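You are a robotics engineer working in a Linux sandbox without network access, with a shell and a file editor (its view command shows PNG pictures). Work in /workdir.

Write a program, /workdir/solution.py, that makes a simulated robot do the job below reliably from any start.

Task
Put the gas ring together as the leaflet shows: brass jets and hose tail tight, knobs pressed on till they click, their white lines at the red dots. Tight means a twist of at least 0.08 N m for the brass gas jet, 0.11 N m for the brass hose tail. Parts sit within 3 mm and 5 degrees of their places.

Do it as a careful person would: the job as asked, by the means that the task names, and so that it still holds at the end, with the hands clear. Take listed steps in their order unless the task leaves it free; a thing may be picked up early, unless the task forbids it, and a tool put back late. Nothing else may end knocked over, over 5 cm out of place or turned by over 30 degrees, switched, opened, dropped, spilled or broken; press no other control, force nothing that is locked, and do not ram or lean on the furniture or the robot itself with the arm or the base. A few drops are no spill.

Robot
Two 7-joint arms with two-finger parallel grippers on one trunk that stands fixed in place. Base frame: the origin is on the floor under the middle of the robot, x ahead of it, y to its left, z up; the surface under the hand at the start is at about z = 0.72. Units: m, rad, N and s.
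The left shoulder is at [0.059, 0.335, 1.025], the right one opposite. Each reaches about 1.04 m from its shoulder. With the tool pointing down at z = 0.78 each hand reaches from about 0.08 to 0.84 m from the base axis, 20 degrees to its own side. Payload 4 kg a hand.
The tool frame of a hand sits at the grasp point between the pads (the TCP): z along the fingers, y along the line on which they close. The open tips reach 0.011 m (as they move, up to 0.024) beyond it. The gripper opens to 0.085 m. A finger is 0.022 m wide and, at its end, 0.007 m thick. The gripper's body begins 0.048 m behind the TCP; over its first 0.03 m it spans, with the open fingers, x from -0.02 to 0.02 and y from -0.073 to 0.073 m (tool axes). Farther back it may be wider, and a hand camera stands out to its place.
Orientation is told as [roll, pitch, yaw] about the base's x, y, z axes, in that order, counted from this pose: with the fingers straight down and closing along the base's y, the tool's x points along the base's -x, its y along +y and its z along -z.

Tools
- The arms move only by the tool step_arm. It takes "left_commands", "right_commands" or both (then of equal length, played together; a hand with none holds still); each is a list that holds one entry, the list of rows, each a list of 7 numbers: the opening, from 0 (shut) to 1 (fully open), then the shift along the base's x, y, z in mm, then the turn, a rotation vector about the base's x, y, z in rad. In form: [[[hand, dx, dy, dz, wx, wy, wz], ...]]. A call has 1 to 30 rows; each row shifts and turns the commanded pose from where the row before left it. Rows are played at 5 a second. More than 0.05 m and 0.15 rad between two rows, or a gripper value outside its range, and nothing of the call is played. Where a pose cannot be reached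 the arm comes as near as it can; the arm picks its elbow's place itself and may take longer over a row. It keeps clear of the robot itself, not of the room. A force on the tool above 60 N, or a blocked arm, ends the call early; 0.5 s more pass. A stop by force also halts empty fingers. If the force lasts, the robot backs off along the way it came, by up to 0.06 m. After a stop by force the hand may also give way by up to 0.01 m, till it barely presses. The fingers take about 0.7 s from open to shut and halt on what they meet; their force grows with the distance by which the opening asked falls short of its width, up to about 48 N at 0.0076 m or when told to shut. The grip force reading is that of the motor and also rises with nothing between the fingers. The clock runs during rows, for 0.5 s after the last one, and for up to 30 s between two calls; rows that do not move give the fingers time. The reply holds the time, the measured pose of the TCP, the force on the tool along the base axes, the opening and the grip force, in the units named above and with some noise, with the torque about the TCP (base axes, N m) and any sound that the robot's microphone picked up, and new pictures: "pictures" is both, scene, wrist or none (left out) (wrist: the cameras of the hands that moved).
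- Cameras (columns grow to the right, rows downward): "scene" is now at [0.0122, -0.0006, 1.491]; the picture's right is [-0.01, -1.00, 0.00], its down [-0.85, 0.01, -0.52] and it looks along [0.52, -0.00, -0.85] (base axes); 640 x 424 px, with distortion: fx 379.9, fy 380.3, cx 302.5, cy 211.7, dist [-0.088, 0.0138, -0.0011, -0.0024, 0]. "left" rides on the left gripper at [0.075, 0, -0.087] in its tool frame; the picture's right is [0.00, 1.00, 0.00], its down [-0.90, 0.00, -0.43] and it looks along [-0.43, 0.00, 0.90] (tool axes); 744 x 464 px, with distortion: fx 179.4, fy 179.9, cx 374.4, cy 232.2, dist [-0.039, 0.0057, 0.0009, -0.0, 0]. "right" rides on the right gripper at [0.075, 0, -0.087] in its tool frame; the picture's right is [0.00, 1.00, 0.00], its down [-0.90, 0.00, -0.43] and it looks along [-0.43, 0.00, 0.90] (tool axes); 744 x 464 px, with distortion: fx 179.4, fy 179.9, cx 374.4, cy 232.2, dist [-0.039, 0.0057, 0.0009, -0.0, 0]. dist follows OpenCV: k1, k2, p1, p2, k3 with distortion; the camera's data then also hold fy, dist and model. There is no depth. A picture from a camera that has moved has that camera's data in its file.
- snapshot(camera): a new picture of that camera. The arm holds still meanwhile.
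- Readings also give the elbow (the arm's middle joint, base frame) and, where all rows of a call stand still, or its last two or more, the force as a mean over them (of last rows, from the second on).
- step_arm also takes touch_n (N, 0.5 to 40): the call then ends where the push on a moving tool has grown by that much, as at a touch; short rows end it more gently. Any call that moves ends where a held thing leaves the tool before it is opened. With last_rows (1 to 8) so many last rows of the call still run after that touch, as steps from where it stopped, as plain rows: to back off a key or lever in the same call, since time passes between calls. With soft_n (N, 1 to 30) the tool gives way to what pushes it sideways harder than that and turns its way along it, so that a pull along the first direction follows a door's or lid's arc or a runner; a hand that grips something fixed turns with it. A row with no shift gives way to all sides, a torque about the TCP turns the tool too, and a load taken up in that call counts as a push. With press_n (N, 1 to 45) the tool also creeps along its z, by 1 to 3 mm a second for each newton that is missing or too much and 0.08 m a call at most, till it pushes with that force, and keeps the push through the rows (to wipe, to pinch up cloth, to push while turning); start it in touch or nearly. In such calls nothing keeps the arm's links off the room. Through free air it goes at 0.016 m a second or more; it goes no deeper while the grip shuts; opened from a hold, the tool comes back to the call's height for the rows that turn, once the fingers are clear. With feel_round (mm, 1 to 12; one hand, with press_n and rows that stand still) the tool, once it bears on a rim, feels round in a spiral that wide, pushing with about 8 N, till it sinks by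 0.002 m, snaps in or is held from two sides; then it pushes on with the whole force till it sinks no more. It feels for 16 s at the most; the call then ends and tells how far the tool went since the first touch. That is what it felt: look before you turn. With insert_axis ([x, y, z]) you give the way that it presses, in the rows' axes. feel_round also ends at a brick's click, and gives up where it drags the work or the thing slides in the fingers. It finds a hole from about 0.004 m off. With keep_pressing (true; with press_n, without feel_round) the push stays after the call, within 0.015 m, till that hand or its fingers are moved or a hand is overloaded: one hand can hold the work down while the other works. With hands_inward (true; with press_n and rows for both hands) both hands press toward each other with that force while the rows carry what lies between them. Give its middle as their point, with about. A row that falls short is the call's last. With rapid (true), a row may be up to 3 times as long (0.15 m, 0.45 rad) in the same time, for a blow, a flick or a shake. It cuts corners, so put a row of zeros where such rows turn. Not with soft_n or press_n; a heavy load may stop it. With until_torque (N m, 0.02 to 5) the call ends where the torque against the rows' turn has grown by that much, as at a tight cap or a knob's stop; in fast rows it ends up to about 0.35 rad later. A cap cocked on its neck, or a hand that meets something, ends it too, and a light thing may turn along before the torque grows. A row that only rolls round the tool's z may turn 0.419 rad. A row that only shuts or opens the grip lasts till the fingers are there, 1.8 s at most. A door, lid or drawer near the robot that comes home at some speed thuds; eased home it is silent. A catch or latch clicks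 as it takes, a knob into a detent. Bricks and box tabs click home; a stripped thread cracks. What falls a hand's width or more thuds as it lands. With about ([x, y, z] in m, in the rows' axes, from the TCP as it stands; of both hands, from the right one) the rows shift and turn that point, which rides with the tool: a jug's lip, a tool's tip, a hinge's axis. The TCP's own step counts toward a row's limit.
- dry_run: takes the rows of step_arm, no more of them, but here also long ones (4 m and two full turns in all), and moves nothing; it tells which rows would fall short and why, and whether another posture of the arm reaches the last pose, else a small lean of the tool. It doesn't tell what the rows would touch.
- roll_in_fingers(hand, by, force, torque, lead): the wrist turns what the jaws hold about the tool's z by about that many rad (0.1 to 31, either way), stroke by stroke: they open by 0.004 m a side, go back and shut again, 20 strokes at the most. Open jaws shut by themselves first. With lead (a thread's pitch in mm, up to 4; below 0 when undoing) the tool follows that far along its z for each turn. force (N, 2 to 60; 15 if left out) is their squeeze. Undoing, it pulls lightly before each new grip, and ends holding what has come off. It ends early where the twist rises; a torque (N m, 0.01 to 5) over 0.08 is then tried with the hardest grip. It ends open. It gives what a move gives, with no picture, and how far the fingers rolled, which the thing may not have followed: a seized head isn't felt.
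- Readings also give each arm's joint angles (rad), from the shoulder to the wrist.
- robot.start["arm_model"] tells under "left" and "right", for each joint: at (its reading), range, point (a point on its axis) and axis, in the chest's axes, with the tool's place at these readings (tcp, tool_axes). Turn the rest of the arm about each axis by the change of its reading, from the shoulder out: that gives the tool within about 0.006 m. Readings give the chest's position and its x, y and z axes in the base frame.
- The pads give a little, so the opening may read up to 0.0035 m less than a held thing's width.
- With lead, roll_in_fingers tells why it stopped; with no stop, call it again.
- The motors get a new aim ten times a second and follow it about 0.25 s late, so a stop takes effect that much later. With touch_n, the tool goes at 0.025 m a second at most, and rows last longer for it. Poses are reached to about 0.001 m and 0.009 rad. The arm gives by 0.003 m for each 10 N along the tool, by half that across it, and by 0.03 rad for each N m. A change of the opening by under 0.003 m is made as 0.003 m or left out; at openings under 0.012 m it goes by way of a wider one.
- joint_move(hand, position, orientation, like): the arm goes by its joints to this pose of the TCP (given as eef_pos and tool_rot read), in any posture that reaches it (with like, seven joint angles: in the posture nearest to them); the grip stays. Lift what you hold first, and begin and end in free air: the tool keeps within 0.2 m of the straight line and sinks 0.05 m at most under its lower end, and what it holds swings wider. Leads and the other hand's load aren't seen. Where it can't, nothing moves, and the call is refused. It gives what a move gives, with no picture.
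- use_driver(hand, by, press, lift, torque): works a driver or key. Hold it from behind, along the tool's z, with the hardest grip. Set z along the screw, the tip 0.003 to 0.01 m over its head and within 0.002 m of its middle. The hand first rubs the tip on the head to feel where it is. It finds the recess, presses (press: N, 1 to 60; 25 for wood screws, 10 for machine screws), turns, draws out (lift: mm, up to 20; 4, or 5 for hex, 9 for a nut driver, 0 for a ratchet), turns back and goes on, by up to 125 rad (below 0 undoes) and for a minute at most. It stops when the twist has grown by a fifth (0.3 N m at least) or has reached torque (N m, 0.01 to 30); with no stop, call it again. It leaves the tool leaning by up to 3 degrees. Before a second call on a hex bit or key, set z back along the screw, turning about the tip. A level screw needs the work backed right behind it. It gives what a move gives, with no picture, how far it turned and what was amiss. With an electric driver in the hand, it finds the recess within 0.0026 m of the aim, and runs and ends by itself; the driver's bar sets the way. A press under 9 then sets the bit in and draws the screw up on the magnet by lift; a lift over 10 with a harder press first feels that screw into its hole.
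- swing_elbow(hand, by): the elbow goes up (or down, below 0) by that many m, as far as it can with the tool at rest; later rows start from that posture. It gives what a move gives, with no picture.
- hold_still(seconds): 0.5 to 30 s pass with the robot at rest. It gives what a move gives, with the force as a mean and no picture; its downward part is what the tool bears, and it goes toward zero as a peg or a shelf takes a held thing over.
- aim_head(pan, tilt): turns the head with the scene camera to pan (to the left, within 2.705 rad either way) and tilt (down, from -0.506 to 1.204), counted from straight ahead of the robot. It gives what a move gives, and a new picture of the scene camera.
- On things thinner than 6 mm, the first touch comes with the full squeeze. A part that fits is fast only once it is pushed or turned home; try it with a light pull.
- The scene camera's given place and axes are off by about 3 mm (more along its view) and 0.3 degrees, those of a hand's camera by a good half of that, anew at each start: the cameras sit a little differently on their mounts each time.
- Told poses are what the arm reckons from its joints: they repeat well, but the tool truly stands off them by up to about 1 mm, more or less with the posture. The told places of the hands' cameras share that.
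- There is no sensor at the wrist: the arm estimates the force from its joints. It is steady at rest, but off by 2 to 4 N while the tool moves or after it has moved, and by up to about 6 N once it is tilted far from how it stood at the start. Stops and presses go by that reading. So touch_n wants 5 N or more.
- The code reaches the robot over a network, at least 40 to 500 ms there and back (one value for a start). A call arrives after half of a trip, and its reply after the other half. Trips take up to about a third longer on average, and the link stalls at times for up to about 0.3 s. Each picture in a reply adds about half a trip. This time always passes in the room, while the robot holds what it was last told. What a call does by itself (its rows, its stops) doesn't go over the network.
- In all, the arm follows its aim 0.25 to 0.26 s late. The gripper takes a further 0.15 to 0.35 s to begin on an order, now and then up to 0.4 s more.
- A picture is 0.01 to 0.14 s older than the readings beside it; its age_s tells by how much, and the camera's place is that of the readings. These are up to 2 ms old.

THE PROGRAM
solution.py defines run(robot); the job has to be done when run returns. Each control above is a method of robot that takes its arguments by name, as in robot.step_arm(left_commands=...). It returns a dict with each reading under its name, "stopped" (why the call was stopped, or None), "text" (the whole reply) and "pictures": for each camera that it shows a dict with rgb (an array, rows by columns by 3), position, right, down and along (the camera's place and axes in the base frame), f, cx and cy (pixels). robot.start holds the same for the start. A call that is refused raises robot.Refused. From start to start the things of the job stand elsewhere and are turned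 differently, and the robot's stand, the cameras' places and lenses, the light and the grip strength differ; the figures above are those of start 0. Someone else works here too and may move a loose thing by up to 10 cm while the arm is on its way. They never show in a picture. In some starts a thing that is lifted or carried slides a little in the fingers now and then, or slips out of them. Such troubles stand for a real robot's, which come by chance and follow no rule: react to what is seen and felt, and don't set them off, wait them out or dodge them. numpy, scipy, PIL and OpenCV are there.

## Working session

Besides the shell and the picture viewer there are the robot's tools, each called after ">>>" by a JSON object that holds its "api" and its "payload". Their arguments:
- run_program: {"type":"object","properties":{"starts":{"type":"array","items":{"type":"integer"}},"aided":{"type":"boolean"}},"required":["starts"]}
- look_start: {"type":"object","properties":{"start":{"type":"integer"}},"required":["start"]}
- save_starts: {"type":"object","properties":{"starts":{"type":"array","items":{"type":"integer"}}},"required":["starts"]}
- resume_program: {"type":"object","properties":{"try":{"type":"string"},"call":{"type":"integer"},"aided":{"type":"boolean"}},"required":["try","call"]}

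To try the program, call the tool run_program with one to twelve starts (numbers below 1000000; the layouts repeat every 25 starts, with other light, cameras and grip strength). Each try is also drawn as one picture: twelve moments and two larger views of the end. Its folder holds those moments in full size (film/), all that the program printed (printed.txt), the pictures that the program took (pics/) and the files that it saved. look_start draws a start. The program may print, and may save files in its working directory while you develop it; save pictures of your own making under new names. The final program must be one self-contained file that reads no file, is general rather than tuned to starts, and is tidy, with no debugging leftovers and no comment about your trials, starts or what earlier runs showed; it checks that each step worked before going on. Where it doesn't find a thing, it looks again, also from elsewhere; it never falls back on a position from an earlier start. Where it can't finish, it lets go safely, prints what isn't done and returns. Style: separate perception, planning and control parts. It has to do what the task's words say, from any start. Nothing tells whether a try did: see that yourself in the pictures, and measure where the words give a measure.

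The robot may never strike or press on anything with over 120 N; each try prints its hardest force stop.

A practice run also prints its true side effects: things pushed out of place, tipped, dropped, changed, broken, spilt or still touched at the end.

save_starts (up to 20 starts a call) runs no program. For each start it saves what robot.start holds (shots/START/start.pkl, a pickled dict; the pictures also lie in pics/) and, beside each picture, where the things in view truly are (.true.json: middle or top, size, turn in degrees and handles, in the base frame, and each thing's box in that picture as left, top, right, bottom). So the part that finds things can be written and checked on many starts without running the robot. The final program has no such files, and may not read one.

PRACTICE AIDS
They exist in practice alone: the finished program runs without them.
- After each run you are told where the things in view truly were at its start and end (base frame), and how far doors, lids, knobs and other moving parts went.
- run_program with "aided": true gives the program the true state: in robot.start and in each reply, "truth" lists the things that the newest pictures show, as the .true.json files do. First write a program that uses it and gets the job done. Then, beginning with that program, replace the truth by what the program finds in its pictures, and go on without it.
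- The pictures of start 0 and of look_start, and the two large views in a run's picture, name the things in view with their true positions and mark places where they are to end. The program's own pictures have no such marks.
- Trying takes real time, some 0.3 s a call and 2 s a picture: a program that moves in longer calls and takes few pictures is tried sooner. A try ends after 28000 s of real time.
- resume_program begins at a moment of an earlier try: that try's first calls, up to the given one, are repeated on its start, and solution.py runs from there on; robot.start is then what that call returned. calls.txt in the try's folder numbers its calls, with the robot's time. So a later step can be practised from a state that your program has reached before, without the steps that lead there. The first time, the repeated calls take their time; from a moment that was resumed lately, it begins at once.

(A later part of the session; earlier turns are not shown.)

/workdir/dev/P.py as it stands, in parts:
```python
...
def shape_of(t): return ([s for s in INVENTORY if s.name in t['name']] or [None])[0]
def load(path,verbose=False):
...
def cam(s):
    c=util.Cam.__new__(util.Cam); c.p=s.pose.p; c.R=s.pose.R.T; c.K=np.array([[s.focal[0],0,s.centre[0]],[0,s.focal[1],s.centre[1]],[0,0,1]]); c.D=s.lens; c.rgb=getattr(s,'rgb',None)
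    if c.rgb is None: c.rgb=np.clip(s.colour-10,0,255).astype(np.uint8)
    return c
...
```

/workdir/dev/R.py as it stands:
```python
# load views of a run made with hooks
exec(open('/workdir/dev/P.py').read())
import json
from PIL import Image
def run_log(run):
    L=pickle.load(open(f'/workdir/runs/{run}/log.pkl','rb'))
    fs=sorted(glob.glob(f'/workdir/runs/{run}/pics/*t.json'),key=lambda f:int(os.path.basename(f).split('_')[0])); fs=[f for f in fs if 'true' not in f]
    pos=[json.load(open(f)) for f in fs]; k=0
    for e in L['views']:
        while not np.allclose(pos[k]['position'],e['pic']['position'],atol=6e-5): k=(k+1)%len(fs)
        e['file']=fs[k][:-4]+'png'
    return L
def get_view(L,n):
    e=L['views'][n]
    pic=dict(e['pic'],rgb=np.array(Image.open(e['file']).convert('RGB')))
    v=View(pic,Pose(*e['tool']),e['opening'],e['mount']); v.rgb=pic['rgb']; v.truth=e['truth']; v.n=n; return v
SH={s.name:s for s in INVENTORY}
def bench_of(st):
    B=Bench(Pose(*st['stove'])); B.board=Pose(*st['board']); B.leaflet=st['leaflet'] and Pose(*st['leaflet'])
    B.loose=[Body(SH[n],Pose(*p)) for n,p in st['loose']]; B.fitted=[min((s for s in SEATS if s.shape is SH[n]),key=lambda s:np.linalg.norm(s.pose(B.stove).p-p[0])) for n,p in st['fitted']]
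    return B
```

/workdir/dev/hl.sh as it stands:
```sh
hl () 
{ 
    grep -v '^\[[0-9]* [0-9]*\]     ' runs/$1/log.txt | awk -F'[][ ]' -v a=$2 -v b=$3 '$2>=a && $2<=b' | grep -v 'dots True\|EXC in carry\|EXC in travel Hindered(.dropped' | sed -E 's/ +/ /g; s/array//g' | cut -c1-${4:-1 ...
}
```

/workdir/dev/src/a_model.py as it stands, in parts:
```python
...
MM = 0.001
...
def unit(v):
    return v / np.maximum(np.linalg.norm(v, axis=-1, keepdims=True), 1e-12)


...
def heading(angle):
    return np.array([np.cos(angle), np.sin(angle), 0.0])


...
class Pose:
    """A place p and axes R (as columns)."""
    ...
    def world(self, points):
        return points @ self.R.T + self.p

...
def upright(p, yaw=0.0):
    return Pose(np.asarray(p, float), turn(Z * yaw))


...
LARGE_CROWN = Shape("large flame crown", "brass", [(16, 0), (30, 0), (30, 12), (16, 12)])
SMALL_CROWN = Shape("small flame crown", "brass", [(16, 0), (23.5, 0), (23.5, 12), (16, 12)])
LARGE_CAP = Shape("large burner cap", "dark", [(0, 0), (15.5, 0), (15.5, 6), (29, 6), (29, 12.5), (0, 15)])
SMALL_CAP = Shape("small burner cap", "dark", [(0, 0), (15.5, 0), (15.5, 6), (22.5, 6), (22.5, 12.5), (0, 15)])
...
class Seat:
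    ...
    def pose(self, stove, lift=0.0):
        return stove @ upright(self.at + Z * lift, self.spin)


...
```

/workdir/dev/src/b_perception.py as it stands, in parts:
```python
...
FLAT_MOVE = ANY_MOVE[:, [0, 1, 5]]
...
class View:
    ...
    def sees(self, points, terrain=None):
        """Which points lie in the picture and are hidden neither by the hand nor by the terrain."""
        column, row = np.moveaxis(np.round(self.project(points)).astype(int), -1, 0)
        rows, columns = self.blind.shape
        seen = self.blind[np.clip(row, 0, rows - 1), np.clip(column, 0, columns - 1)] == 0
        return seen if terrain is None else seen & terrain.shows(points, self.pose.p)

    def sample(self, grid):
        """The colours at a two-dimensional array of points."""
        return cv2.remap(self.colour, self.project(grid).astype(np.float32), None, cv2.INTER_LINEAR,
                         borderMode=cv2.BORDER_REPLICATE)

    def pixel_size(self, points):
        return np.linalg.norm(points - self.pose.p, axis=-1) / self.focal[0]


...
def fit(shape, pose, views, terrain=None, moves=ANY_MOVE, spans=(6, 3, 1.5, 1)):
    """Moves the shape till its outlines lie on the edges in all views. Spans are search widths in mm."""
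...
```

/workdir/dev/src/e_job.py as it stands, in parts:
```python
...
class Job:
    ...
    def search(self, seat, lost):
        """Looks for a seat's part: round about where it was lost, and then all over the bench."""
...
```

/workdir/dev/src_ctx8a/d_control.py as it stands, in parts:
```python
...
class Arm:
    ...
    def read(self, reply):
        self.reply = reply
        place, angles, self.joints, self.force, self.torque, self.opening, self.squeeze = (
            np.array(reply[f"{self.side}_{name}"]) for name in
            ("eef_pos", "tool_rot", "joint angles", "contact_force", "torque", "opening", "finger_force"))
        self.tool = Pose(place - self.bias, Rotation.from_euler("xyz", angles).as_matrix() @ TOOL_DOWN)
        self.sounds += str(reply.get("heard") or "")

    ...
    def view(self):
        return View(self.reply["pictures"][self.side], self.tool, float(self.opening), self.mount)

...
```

```bash
cd /workdir; source dev/hl.sh; f() { hl $1 $2 $3 ${4:-150} | grep -v 'deliver False\|dots\|measure_stove\|sits_on\|find_parts'; }; f 019_start143 300 470 165 | head -70
```

```text
[301 735] inspect True [135, 136] large burner cap [717.6 239.9 822.7] tilt 0 yaw 3 score 0.55 TRUE err [ 0.6 -0.1 0.7] tilt 0 yaw 64.0 z [0.815, 0.83]
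[301 735] ===== right small burner cap
[301 735] plan small burner cap ('right', 10, 10, (([620.4, 143.1, 772.2]), 0))
[303 742] confirm view 137 small burner cap [512.3 -99.7 737.7] tilt 0 yaw 0 score 0.62 TRUE err [0.3 0.3 0.7] tilt 0 yaw -93.0 z [0.73, 0.745] moved [0.3 0.1 0. ]
[311 756] deliver True off [ 0.1 -0.1 -0.2] o 0.0449
[316 768] inspect True [138, 139] small burner cap [620.4 142.9 779.7] tilt 0 yaw -61 score 0.54 TRUE err [0.4 0.9 0.7] tilt 0 yaw -152.0 z [0.772, 0.787]
[316 768] plan small burner cap ('left', 10, 10, 'seat')
[317 771] confirm view 140 small burner cap [620.5 142.9 779.7] tilt 0 yaw -60 score 0.51 TRUE err [0.5 0.9 0.7] tilt 0 yaw -152.0 z [0.772, 0.787] moved [0.1 0. 0. 
[321 779] DROP small burner cap row 4 at [717.8 47.2 841.3]
[324 785] SEARCH right small burner cap [717.8 47.1 848.8]
[328 795] small burner cap [692.4 77.1 786.5] tilt 28 yaw -0 score 0.41 TRUE err [-1.6 2.1 -5.5] t
[328 795] small burner cap [729.9 200.6 804.7] tilt 98 yaw 10 score 0.38 TRUE err [ 35.9 125.6 12.7
[328 795] small burner cap [713.7 51.4 826.1] tilt 30 yaw -2 score 0.36 TRUE err [ 19.7 -23.6 34.1
[332 807] inspect True [145, 146, 147, 148] small burner cap [693.2 76.9 788.7] tilt 31 yaw 3 score 0.44 TRUE err [-0.8 1.9 -3.3] tilt 149 yaw -109.0 z [0.77, 0.815]
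[336 816] inspect False [149, 150, 151, 152] small burner cap [729.9 200.6 804.7] tilt 98 yaw 10 score 0.31 TRUE err [ 35.9 125.6 12.7] tilt 149 yaw -109.0 z [0.77, 
[340 825] inspect False [153, 154, 155, 156] small burner cap [713.7 51.4 826.1] tilt 30 yaw -2 score 0.30 TRUE err [ 19.7 -23.6 34.1] tilt 149 yaw -109.0 z [0.77, 0
[340 825] SWEEP
[359 867] small burner cap [747.6 631.5 734. ] tilt 25 yaw -6 score 0.39 TRUE err [ 53.6 556.5 -58. 
[359 867] small burner cap [ 774.9 -242.7 756.2] tilt 60 yaw -16 score 0.35 TRUE err [ 80.9 -317.7
[364 887] inspect False [175, 176, 177, 178] small burner cap [747.6 631.5 734. ] tilt 25 yaw -6 score 0.31 TRUE err [ 53.6 556.5 -58. ] tilt 149 yaw -109.0 z [0.77,
[369 903] inspect False [179, 180, 181, 182] small burner cap [ 774.9 -242.7 756.2] tilt 60 yaw -16 score 0.31 TRUE err [ 80.9 -317.7 -35.8] tilt 149 yaw -109.0 z [0
[373 913] inspect True [183, 184, 185, 186] small burner cap [717.6 44.8 822.7] tilt 0 yaw 0 score 0.35 TRUE err [ 23.6 -30.2 30.7] tilt 149 yaw -109.0 z [0.77, 0.81
[373 913] FOUND small burner cap [693.2 76.9 788.7] tilt 31 yaw 3 score 0.44 TRUE err [-0.8 1.9 -3.3] tilt 149 yaw -109.0 z [0.77, 0.815]
[373 913] plan small burner cap None
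[376 919] SEARCH right small burner cap [693.2 76.9 788.7]
[380 929] small burner cap [755. 43.3 804.7] tilt 54 yaw -8 score 0.37 TRUE err [ 61. -31.7 12.7
[380 929] small burner cap [693. 77.1 786.8] tilt 18 yaw 5 score 0.37 TRUE err [-1. 2.1 -5.2] ti
[380 929] small burner cap [737. 14.9 823.6] tilt 132 yaw 179 score 0.34 TRUE err [ 43. -60.1 31
[384 939] inspect False [191, 192, 193, 194] small burner cap [755. 43.3 804.7] tilt 54 yaw -8 score 0.29 TRUE err [ 61. -31.7 12.7] tilt 149 yaw -109.0 z [0.77, 0.8
[388 948] inspect True [195, 196, 197, 198] small burner cap [693.7 76.2 790.8] tilt 43 yaw 3 score 0.45 TRUE err [-0.3 1.2 -1.2] tilt 149 yaw -109.0 z [0.77, 0.815]
[392 957] inspect False [199, 200, 201, 202] small burner cap [737. 14.9 823.6] tilt 132 yaw 179 score 0.29 TRUE err [ 43. -60.1 31.6] tilt 149 yaw -109.0 z [0.77, 0
[396 965] inspect True [203, 204, 205, 206] small burner cap [718.6 45.8 822.7] tilt 0 yaw -2 score 0.35 TRUE err [ 24.6 -29.2 30.7] tilt 149 yaw -109.0 z [0.77, 0.8
[396 965] SWEEP
[415 1008] small burner cap [751.8 628.5 736.8] tilt 27 yaw -3 score 0.39 TRUE err [ 57.8 553.5 -55.2
[415 1008] small burner cap [701.3 605.2 732.7] tilt 31 yaw -4 score 0.37 TRUE err [ 7.3 530.2 -59.3
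[415 1008] small burner cap [ 772.3 -231.4 750.3] tilt 38 yaw -9 score 0.36 TRUE err [ 78.3 -306.4 
[421 1029] inspect False [225, 226, 227, 228] small burner cap [751.8 628.5 736.8] tilt 27 yaw -3 score 0.30 TRUE err [ 57.8 553.5 -55.2] tilt 149 yaw -109.0 z [0.77
[425 1038] inspect False [229, 230, 231, 232] small burner cap [701.3 605.2 732.7] tilt 31 yaw -4 score 0.33 TRUE err [ 7.3 530.2 -59.3] tilt 149 yaw -109.0 z [0.77,
[430 1055] inspect False [233, 234, 235, 236] small burner cap [ 772.3 -231.4 750.3] tilt 38 yaw -9 score 0.32 TRUE err [ 78.3 -306.4 -41.7] tilt 149 yaw -109.0 z [0
[434 1065] inspect True [237, 238, 239, 240] small burner cap [717.4 44.8 822.7] tilt 0 yaw -0 score 0.36 TRUE err [ 23.4 -30.2 30.7] tilt 149 yaw -109.0 z [0.77, 0.
[434 1065] FOUND small burner cap [693.7 76.2 790.8] tilt 43 yaw 3 score 0.45 TRUE err [-0.3 1.2 -1.2] tilt 149 yaw -109.0 z [0.77, 0.815]
[434 1065] plan small burner cap ('left', 3, 45, (([620.4, 143.1, 772.2]), 0))
[436 1072] confirm view 241 None moved None
[439 1078] SEARCH right small burner cap [693.7 76.2 790.8]
[443 1088] small burner cap [754.8 41.5 805.1] tilt 54 yaw 7 score 0.38 TRUE err [ 60.8 -33.5 13.1]
[443 1088] small burner cap [699.1 227. 838.5] tilt 22 yaw -1 score 0.37 TRUE err [ 5.1 152. 46.5
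[443 1088] small burner cap [693. 77.4 787.2] tilt 11 yaw 7 score 0.35 TRUE err [-1. 2.4 -4.8] ti
[447 1098] inspect False [246, 247, 248, 249] small burner cap [754.8 41.5 805.1] tilt 54 yaw 7 score 0.26 TRUE err [ 60.8 -33.5 13.1] tilt 149 yaw -109.0 z [0.77, 0
[451 1108] inspect False [250, 251, 252, 253] small burner cap [699.1 227. 838.5] tilt 22 yaw -1 score 0.24 TRUE err [ 5.1 152. 46.5] tilt 149 yaw -109.0 z [0.77, 0.
[455 1117] inspect True [254, 255, 256, 257] small burner cap [718.9 45.6 822.7] tilt 0 yaw -1 score 0.35 TRUE err [ 24.9 -29.4 30.7] tilt 149 yaw -109.0 z [0.77, 0.
[459 1126] inspect True [258, 259, 260, 261] small burner cap [693.1 76.7 788.7] tilt 31 yaw 3 score 0.44 TRUE err [-0.9 1.7 -3.3] tilt 149 yaw -109.0 z [0.77, 0.815
[459 1126] SWEEP
```

```bash
cd /workdir; cat > dev/t34.py <<'E'
exec(open('dev/R.py').read())
def crop(run,ns,c,size=.04,px=190):
    L=run_log(run); out=[]
    for n in ns:
        im,_=util.view(cam(get_view(L,n)),np.array(c),size,px,gam=.6); out.append(im)
    return np.hstack(out)
rows=[np.hstack([crop('019_start124',[135,136,137,138],[.592,-.17,.779]),crop('019_start124',[146,147,148,149],[.717,-.153,.826])]),
      np.hstack([crop('019_start143',[145,146,147,148],[.694,.075,.792]),crop('019_start124',[139,140,141,142],[.717,.039,.822])])]
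Image.fromarray(np.vstack(rows)).save('dev/v/a.png')
E
python dev/t34.py
```

```text
(no output)
```

View /workdir/dev/v/a.png

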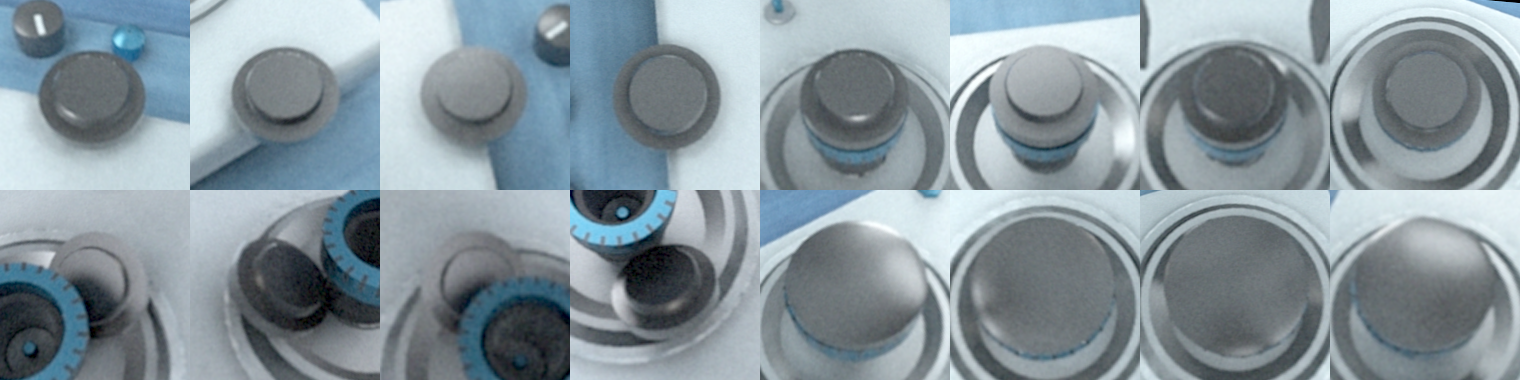

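```bash
cd /workdir; cat > dev/t35.py <<'E'
exec(open('dev/R.py').read())
def ring(shape,pose,view):
    """pose: spigot toward the camera"""
    radii=np.arange(8,18.1,.5)*MM; ways=np.array([heading(a) for a in np.radians(np.arange(0,360,6))])
    local=ways[:,None]*radii[:,None]; grid=pose.world(local)
    eye=pose.local(view.pose.p); behind=local[:,-1]+(local[:,-1]-eye)*0.006/-eye[2]
    ok=(np.linalg.norm(behind[:,:2],axis=1)<shape.radius-1.5*MM)&view.sees(grid).all(1)
    if ok.sum()<15: return None
    b=ndimage.gaussian_filter1d(np.log(view.sample(grid).mean(2)),1.5,0,mode='wrap')
    c=np.abs(b[:,4:]-2*b[:,2:-2]+b[:,:-4])[ok]; r=radii[2:-2]
    o,i=c[:,r>=.01399].max(1),c[:,r<=.01201].max(1)
    return np.median(o),np.median(i),np.mean(o),np.mean(i)
out=[]
for f in sorted(glob.glob('runs/01[5-9]*/log.pkl'))[int(sys.argv[1])::2]:
    run=f.split('/')[1]; L=run_log(run)
    for n,e in enumerate(L['views']):
        if n<14: continue
        v=None
        for t in e['truth']:
            sh=shape_of(t) if 'size' in t else None
            if sh not in (LARGE_CAP,SMALL_CAP) or 3<t['tilt']<172: continue
            c=np.array(t['centre']); eye=np.array(e['pic']['position'])
            if np.linalg.norm(c-eye)>.26 or unit(eye-c)[2]<.6: continue
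            v=v or get_view(L,n); up=t['tilt']<90
            R=np.eye(3) if up else np.diag([1.,-1,-1]); p=Pose(c-R@sh.middle,R)
            b=fit(sh,p,[v],None,FLAT_MOVE,spans=(2,1))
            if b.score<.3 or np.linalg.norm(b.middle-c)>.003: continue
            p=b.pose@Pose(Z*.0185,np.diag([1.,-1,-1])) if up else b.pose
            r=ring(sh,p,v)
            if r: out.append((run,n,sh is LARGE_CAP,up,v.pixel_size(c)/MM,unit(eye-c)[2],c[2],*r))
pickle.dump(out,open(f'/tmp/ring{sys.argv[1]}.pkl','wb'))
E
(python dev/t35.py 0 & python dev/t35.py 1; wait); python - <<'E'
import pickle,numpy as np
o=pickle.load(open('/tmp/ring0.pkl','rb'))+pickle.load(open('/tmp/ring1.pkl','rb')); a=np.array([x[2:] for x in o],float)
np.set_printoptions(precision=3,suppress=True)
for lo,hi in ((0,.9),(.9,1.1),(1.1,1.5)):
  for up in (1,0):
    k=(a[:,1]==up)&(a[:,2]>lo)&(a[:,2]<=hi)
    if k.any():
        print(lo,hi,'up' if up else 'down',k.sum(),'med diff',np.percentile(a[k,5]-a[k,6],[0,5,50,95,99,100]),'ratio',np.percentile((a[k,5]+.005)/(a[k,6]+.005),[0,5,50,95,99,100]))
E
```

```text
0 0.9 up 431 med diff [-0.021 -0.008 -0.001  0.005  0.009  0.032] ratio [0.583 0.751 0.965 1.29  1.616 3.446]
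0 0.9 down 37 med diff [0.08  0.096 0.198 0.375 0.48  0.486] ratio [ 3.621  4.049  9.275 23.403 43.149 46.811]
0.9 1.1 up 390 med diff [-0.012 -0.005  0.     0.007  0.01   0.042] ratio [0.603 0.778 1.007 1.451 1.663 5.138]
0.9 1.1 down 67 med diff [0.04  0.056 0.144 0.312 0.4   0.482] ratio [ 3.049  3.587 10.417 29.879 40.402 47.597]
1.1 1.5 up 978 med diff [-0.013 -0.004 -0.     0.005  0.009  0.012] ratio [0.55  0.777 0.982 1.336 1.694 2.356]
1.1 1.5 down 39 med diff [0.029 0.046 0.083 0.196 0.31  0.357] ratio [ 2.72   2.999  5.931 13.111 29.859 35.602]
```

```bash
cd /workdir; source dev/hl.sh; f() { hl $1 $2 $3 ${4:-150} | grep 'DROP\|FOUND\|plan\|====\|GAVE\|EXC in [rt]\|STOP' | uniq -f2 | head -${5:-12}; }; f 019_start135 60 130 170; echo; f 019_start135 204 300 170; echo; f 019_start140 60 130 170; echo; f 019_start143 760 800 170 20;  f 019_start143 800 880 170 20; cat > dev/t34b.py <<'E'
exec(open('dev/t34.py').read().split('rows=')[0])
import re
def last(run,pat,k=0):
    l=[x for x in open(f'runs/{run}/log.txt') if 'inspect True' in x and pat in x][k]
    ns=eval(re.search(r'True (\[[^\]]*\])',l)[1]); c=np.array(re.search(pat+r' \[([^\]]*)\]',l)[1].split(),float)/1000; return run,ns,c
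rows=[np.hstack([crop(*last('019_start135','burner throat',1),size=.07),crop(*last('019_start140','burner throat',1),size=.07)]),
      np.hstack([crop('019_start124',[125,126,143,144],[.717,-.153,.818]),crop('019_start124',[123,124],[.717,.039,.818]),crop('019_start135',last('019_start135','burner throat',-1)[1][:2],last('019_start135','burner throat',-1)[2],size=.07)])]
Image.fromarray(np.vstack(rows)[...,::-1]).save('dev/v/a.png')
E
python dev/t34b.py
```

```text
[68 200] ===== left burner throat
[68 200] plan burner throat ('left', 19, 19, 'seat')
[74 216] DROP burner throat row 5 at [716.8 191.8 814. ]
[85 244] FOUND burner throat [834.5 273.9 739.9] tilt 180 yaw 155 score 0.57 TRUE err [-15.5 -2.1 0.9] tilt 0 yaw -142.0 z [0.72, 0.758]
[85 244] ===== left drip ring
[87 251] ===== right drip ring
[89 255] plan burner throat None
[100 293] FOUND burner throat [834.5 274. 739.9] tilt 180 yaw -160 score 0.56 TRUE err [-15.5 -2. 0.9] tilt 0 yaw -142.0 z [0.72, 0.758]
[100 293] plan burner throat None
[111 330] FOUND burner throat [834.6 274. 739.9] tilt 180 yaw -158 score 0.55 TRUE err [-15.4 -2. 0.9] tilt 0 yaw -142.0 z [0.72, 0.758]
[111 330] plan burner throat None
[122 366] FOUND burner throat [834.5 273.9 739.9] tilt 180 yaw -146 score 0.56 TRUE err [-15.5 -2.1 0.9] tilt 0 yaw -142.0 z [0.72, 0.758]

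[208 656] DROP burner throat row 5 at [719.1 -2.5 813.8]
[239 734] FOUND burner throat [ 821.8 -244.2 742. ] tilt 81 yaw -2 score 0.58 TRUE err [ -1.2 -106.2 3. ] tilt 0 yaw 173.0 z [0.72, 0.758]
[239 734] ===== left drip ring
[242 744] ===== right drip ring
[244 748] plan burner throat None
[255 777] FOUND burner throat [ 822.2 -244.2 741.6] tilt 81 yaw -5 score 0.59 TRUE err [ -0.8 -106.2 2.6] tilt 0 yaw 173.0 z [0.72, 0.758]
[255 777] plan burner throat None
[266 806] FOUND burner throat [ 822.2 -244.1 741.3] tilt 81 yaw -5 score 0.59 TRUE err [ -0.8 -106.1 2.3] tilt 0 yaw 173.0 z [0.72, 0.758]
[266 806] plan burner throat None
[277 835] FOUND burner throat [ 822.1 -244.2 741.5] tilt 81 yaw -5 score 0.60 TRUE err [ -0.9 -106.2 2.5] tilt 0 yaw 173.0 z [0.72, 0.758]
[277 835] plan burner throat None
[288 863] FOUND burner throat [ 822.2 -244.3 741.3] tilt 81 yaw -5 score 0.60 TRUE err [ -0.8 -106.3 2.3] tilt 0 yaw 173.0 z [0.72, 0.758]

[67 208] ===== left burner throat
[67 208] plan burner throat ('left', 19, 19, 'seat')
[73 226] STOP stopped in row 4 (left hand): the held thing left the tool; the commanded pose is now the measured one
[73 226] DROP burner throat row 6 at [808.1 112.4 811.7]
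[84 254] FOUND burner throat [852.3 8.7 739. ] tilt 180 yaw 0 score 0.60 TRUE err [ 19.3 -94.3 -0. ] tilt 0 yaw -178.0 z [0.72, 0.758]
[84 254] ===== left drip ring
[86 261] ===== right drip ring
[88 266] plan burner throat None
[99 304] FOUND burner throat [852.3 8.8 739. ] tilt 180 yaw -9 score 0.59 TRUE err [ 19.3 -94.2 -0. ] tilt 0 yaw -178.0 z [0.72, 0.758]
[99 304] plan burner throat None
[110 343] FOUND burner throat [852.3 8.6 739. ] tilt 180 yaw -168 score 0.58 TRUE err [ 19.3 -94.4 -0. ] tilt 0 yaw -178.0 z [0.72, 0.758]
[110 343] plan burner throat None

[762 1884] ===== left pan support
[766 1896] plan pan support ('left', 6, 10, 'seat')
[771 1914] DROP pan support row 12 at [717.7 239.6 850.7]
[822 2064] FOUND pan support [711.1 361.1 790.6] tilt 25 yaw 144 score 0.60 TRUE err [0.1 0.1 0.6] tilt 26 yaw -80.0 z [0.725, 0.856] spinerr -1
[822 2064] ===== left large burner cap
[824 2070] ===== right small flame crown
[828 2079] plan pan support ('left', 18, 10, 'seat')
[833 2091] STOP stopped in row 5 (left hand): the held thing left the tool; the commanded pose is now the measured one
[833 2091] EXC in travel Hindered('stopped in row 5 (left hand): the held thing left the tool; the commanded pose is now the 
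[844 2129] FOUND pan support [731. 376.8 786.9] tilt 21 yaw 48 score 0.60 TRUE err [-0. -0.2 -0.1] tilt 21 yaw -88.0 z [0.729, 0.844] spinerr 1
[844 2129] ===== left large burner cap
[846 2136] ===== right small flame crown
[850 2145] plan pan support ('left', 15, 10, 'seat')
[863 2172] ===== right pan support
[863 2172] plan pan support ('right', 10, 10, 'seat')
[869 2186] DROP pan support row 8 at [717.4 46.4 850.2]
```

View /workdir/dev/v/a.png

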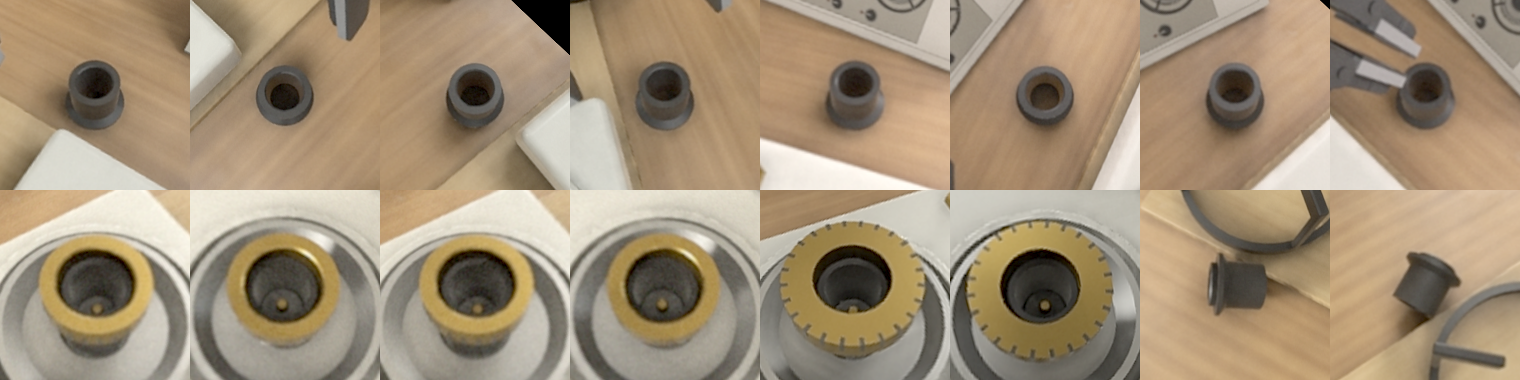

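```bash
cd /workdir; cat > dev/t36.py <<'E'
exec(open('dev/R.py').read())
out=[]
for f in sorted(glob.glob('runs/01[5-9]*/log.pkl'))[int(sys.argv[1])::2]:
    run=f.split('/')[1]; L=run_log(run)
    for n,e in enumerate(L['views']):
        if n<14: continue
        v=None
        for t in e['truth']:
            sh=shape_of(t) if 'size' in t else None
            if sh not in (LARGE_CROWN,SMALL_CROWN) or 3<t['tilt']<172: continue
            c=np.array(t['centre']); eye=np.array(e['pic']['position'])
            if np.linalg.norm(c-eye)>.26 or unit(eye-c)[2]<.6: continue
            if any('cap' in u['name'] and 'size' in u and np.linalg.norm(np.subtract(u['centre'],c))<.05 for u in e['truth']): continue
            v=v or get_view(L,n); up=t['tilt']<90
            b=fit(sh,upright(c-sh.middle),[v],None,FLAT_MOVE,spans=(2,1))
            if b.score<.35 or np.linalg.norm(b.middle-c)>.003: continue
            ways=np.array([heading(a) for a in np.radians(np.arange(0,360,2))])
            grid=b.pose.world(ways[:,None]*(sh.radius-np.array([1,1.75,2.5])*MM)[:,None]+Z*.012)
            if v.sees(grid).mean()<.99: continue
            col=np.log(v.sample(grid)).mean(1)
            out.append((run,n,sh is LARGE_CROWN,up,v.pixel_size(c)/MM,np.abs(np.fft.rfft(col[:,0]))/90))
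pickle.dump(out,open(f'/tmp/ring{sys.argv[1]}.pkl','wb'))
E
(python dev/t36.py 0 & python dev/t36.py 1; wait); python - <<'E'
import pickle,numpy as np
o=pickle.load(open('/tmp/ring0.pkl','rb'))+pickle.load(open('/tmp/ring1.pkl','rb')); a=np.array([x[2:5] for x in o],float); S=np.array([x[5] for x in o])
np.set_printoptions(precision=3,suppress=True,linewidth=200)
for large in (1,0):
  k=(a[:,0]==large)&(a[:,1]==1); m=np.median(S[k],0); f=10+m[10:].argmax(); print('large',large,'peak',f,m[f-2:f+3])
  for lo,hi in ((0,.9),(.9,1.1),(1.1,1.5)):
    for up in (1,0):
      k=(a[:,0]==large)&(a[:,1]==up)&(a[:,2]>lo)&(a[:,2]<=hi)
      if k.any(): print(lo,hi,'up' if up else 'down',k.sum(),np.percentile(S[k,f],[0,1,5,50,95,100]),np.percentile(S[k,f]/(S[k,f-4:f+5].mean(1)),[0,1,5,50,95,100]))
E
```

```text
large 1 peak 24 [0.005 0.013 0.117 0.009 0.003]
0 0.9 up 134 [0.079 0.091 0.108 0.135 0.19  0.223] [2.481 3.528 5.969 6.791 7.467 7.844]
0.9 1.1 up 118 [0.058 0.062 0.081 0.124 0.16  0.186] [2.977 3.422 4.424 6.686 7.574 7.939]
1.1 1.5 up 409 [0.017 0.033 0.051 0.105 0.167 0.214] [2.563 3.036 5.041 6.572 7.498 8.028]
large 0 peak 24 [0.007 0.013 0.108 0.008 0.005]
0 0.9 up 108 [0.076 0.078 0.107 0.147 0.213 0.266] [3.151 5.346 6.003 6.721 7.481 7.667]
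0 0.9 down 29 [0.    0.    0.    0.001 0.002 0.003] [0.378 0.388 0.434 0.955 1.769 2.05 ]
0.9 1.1 up 148 [0.043 0.047 0.061 0.111 0.209 0.254] [2.553 2.694 4.457 6.466 7.435 7.746]
0.9 1.1 down 18 [0.    0.    0.    0.001 0.003 0.003] [0.297 0.299 0.307 0.95  1.813 2.006]
1.1 1.5 up 520 [0.008 0.016 0.024 0.09  0.195 0.241] [0.972 3.341 4.543 6.122 7.181 7.708]
1.1 1.5 down 11 [0.    0.    0.    0.001 0.002 0.003] [0.442 0.443 0.447 0.881 2.053 2.15 ]
```

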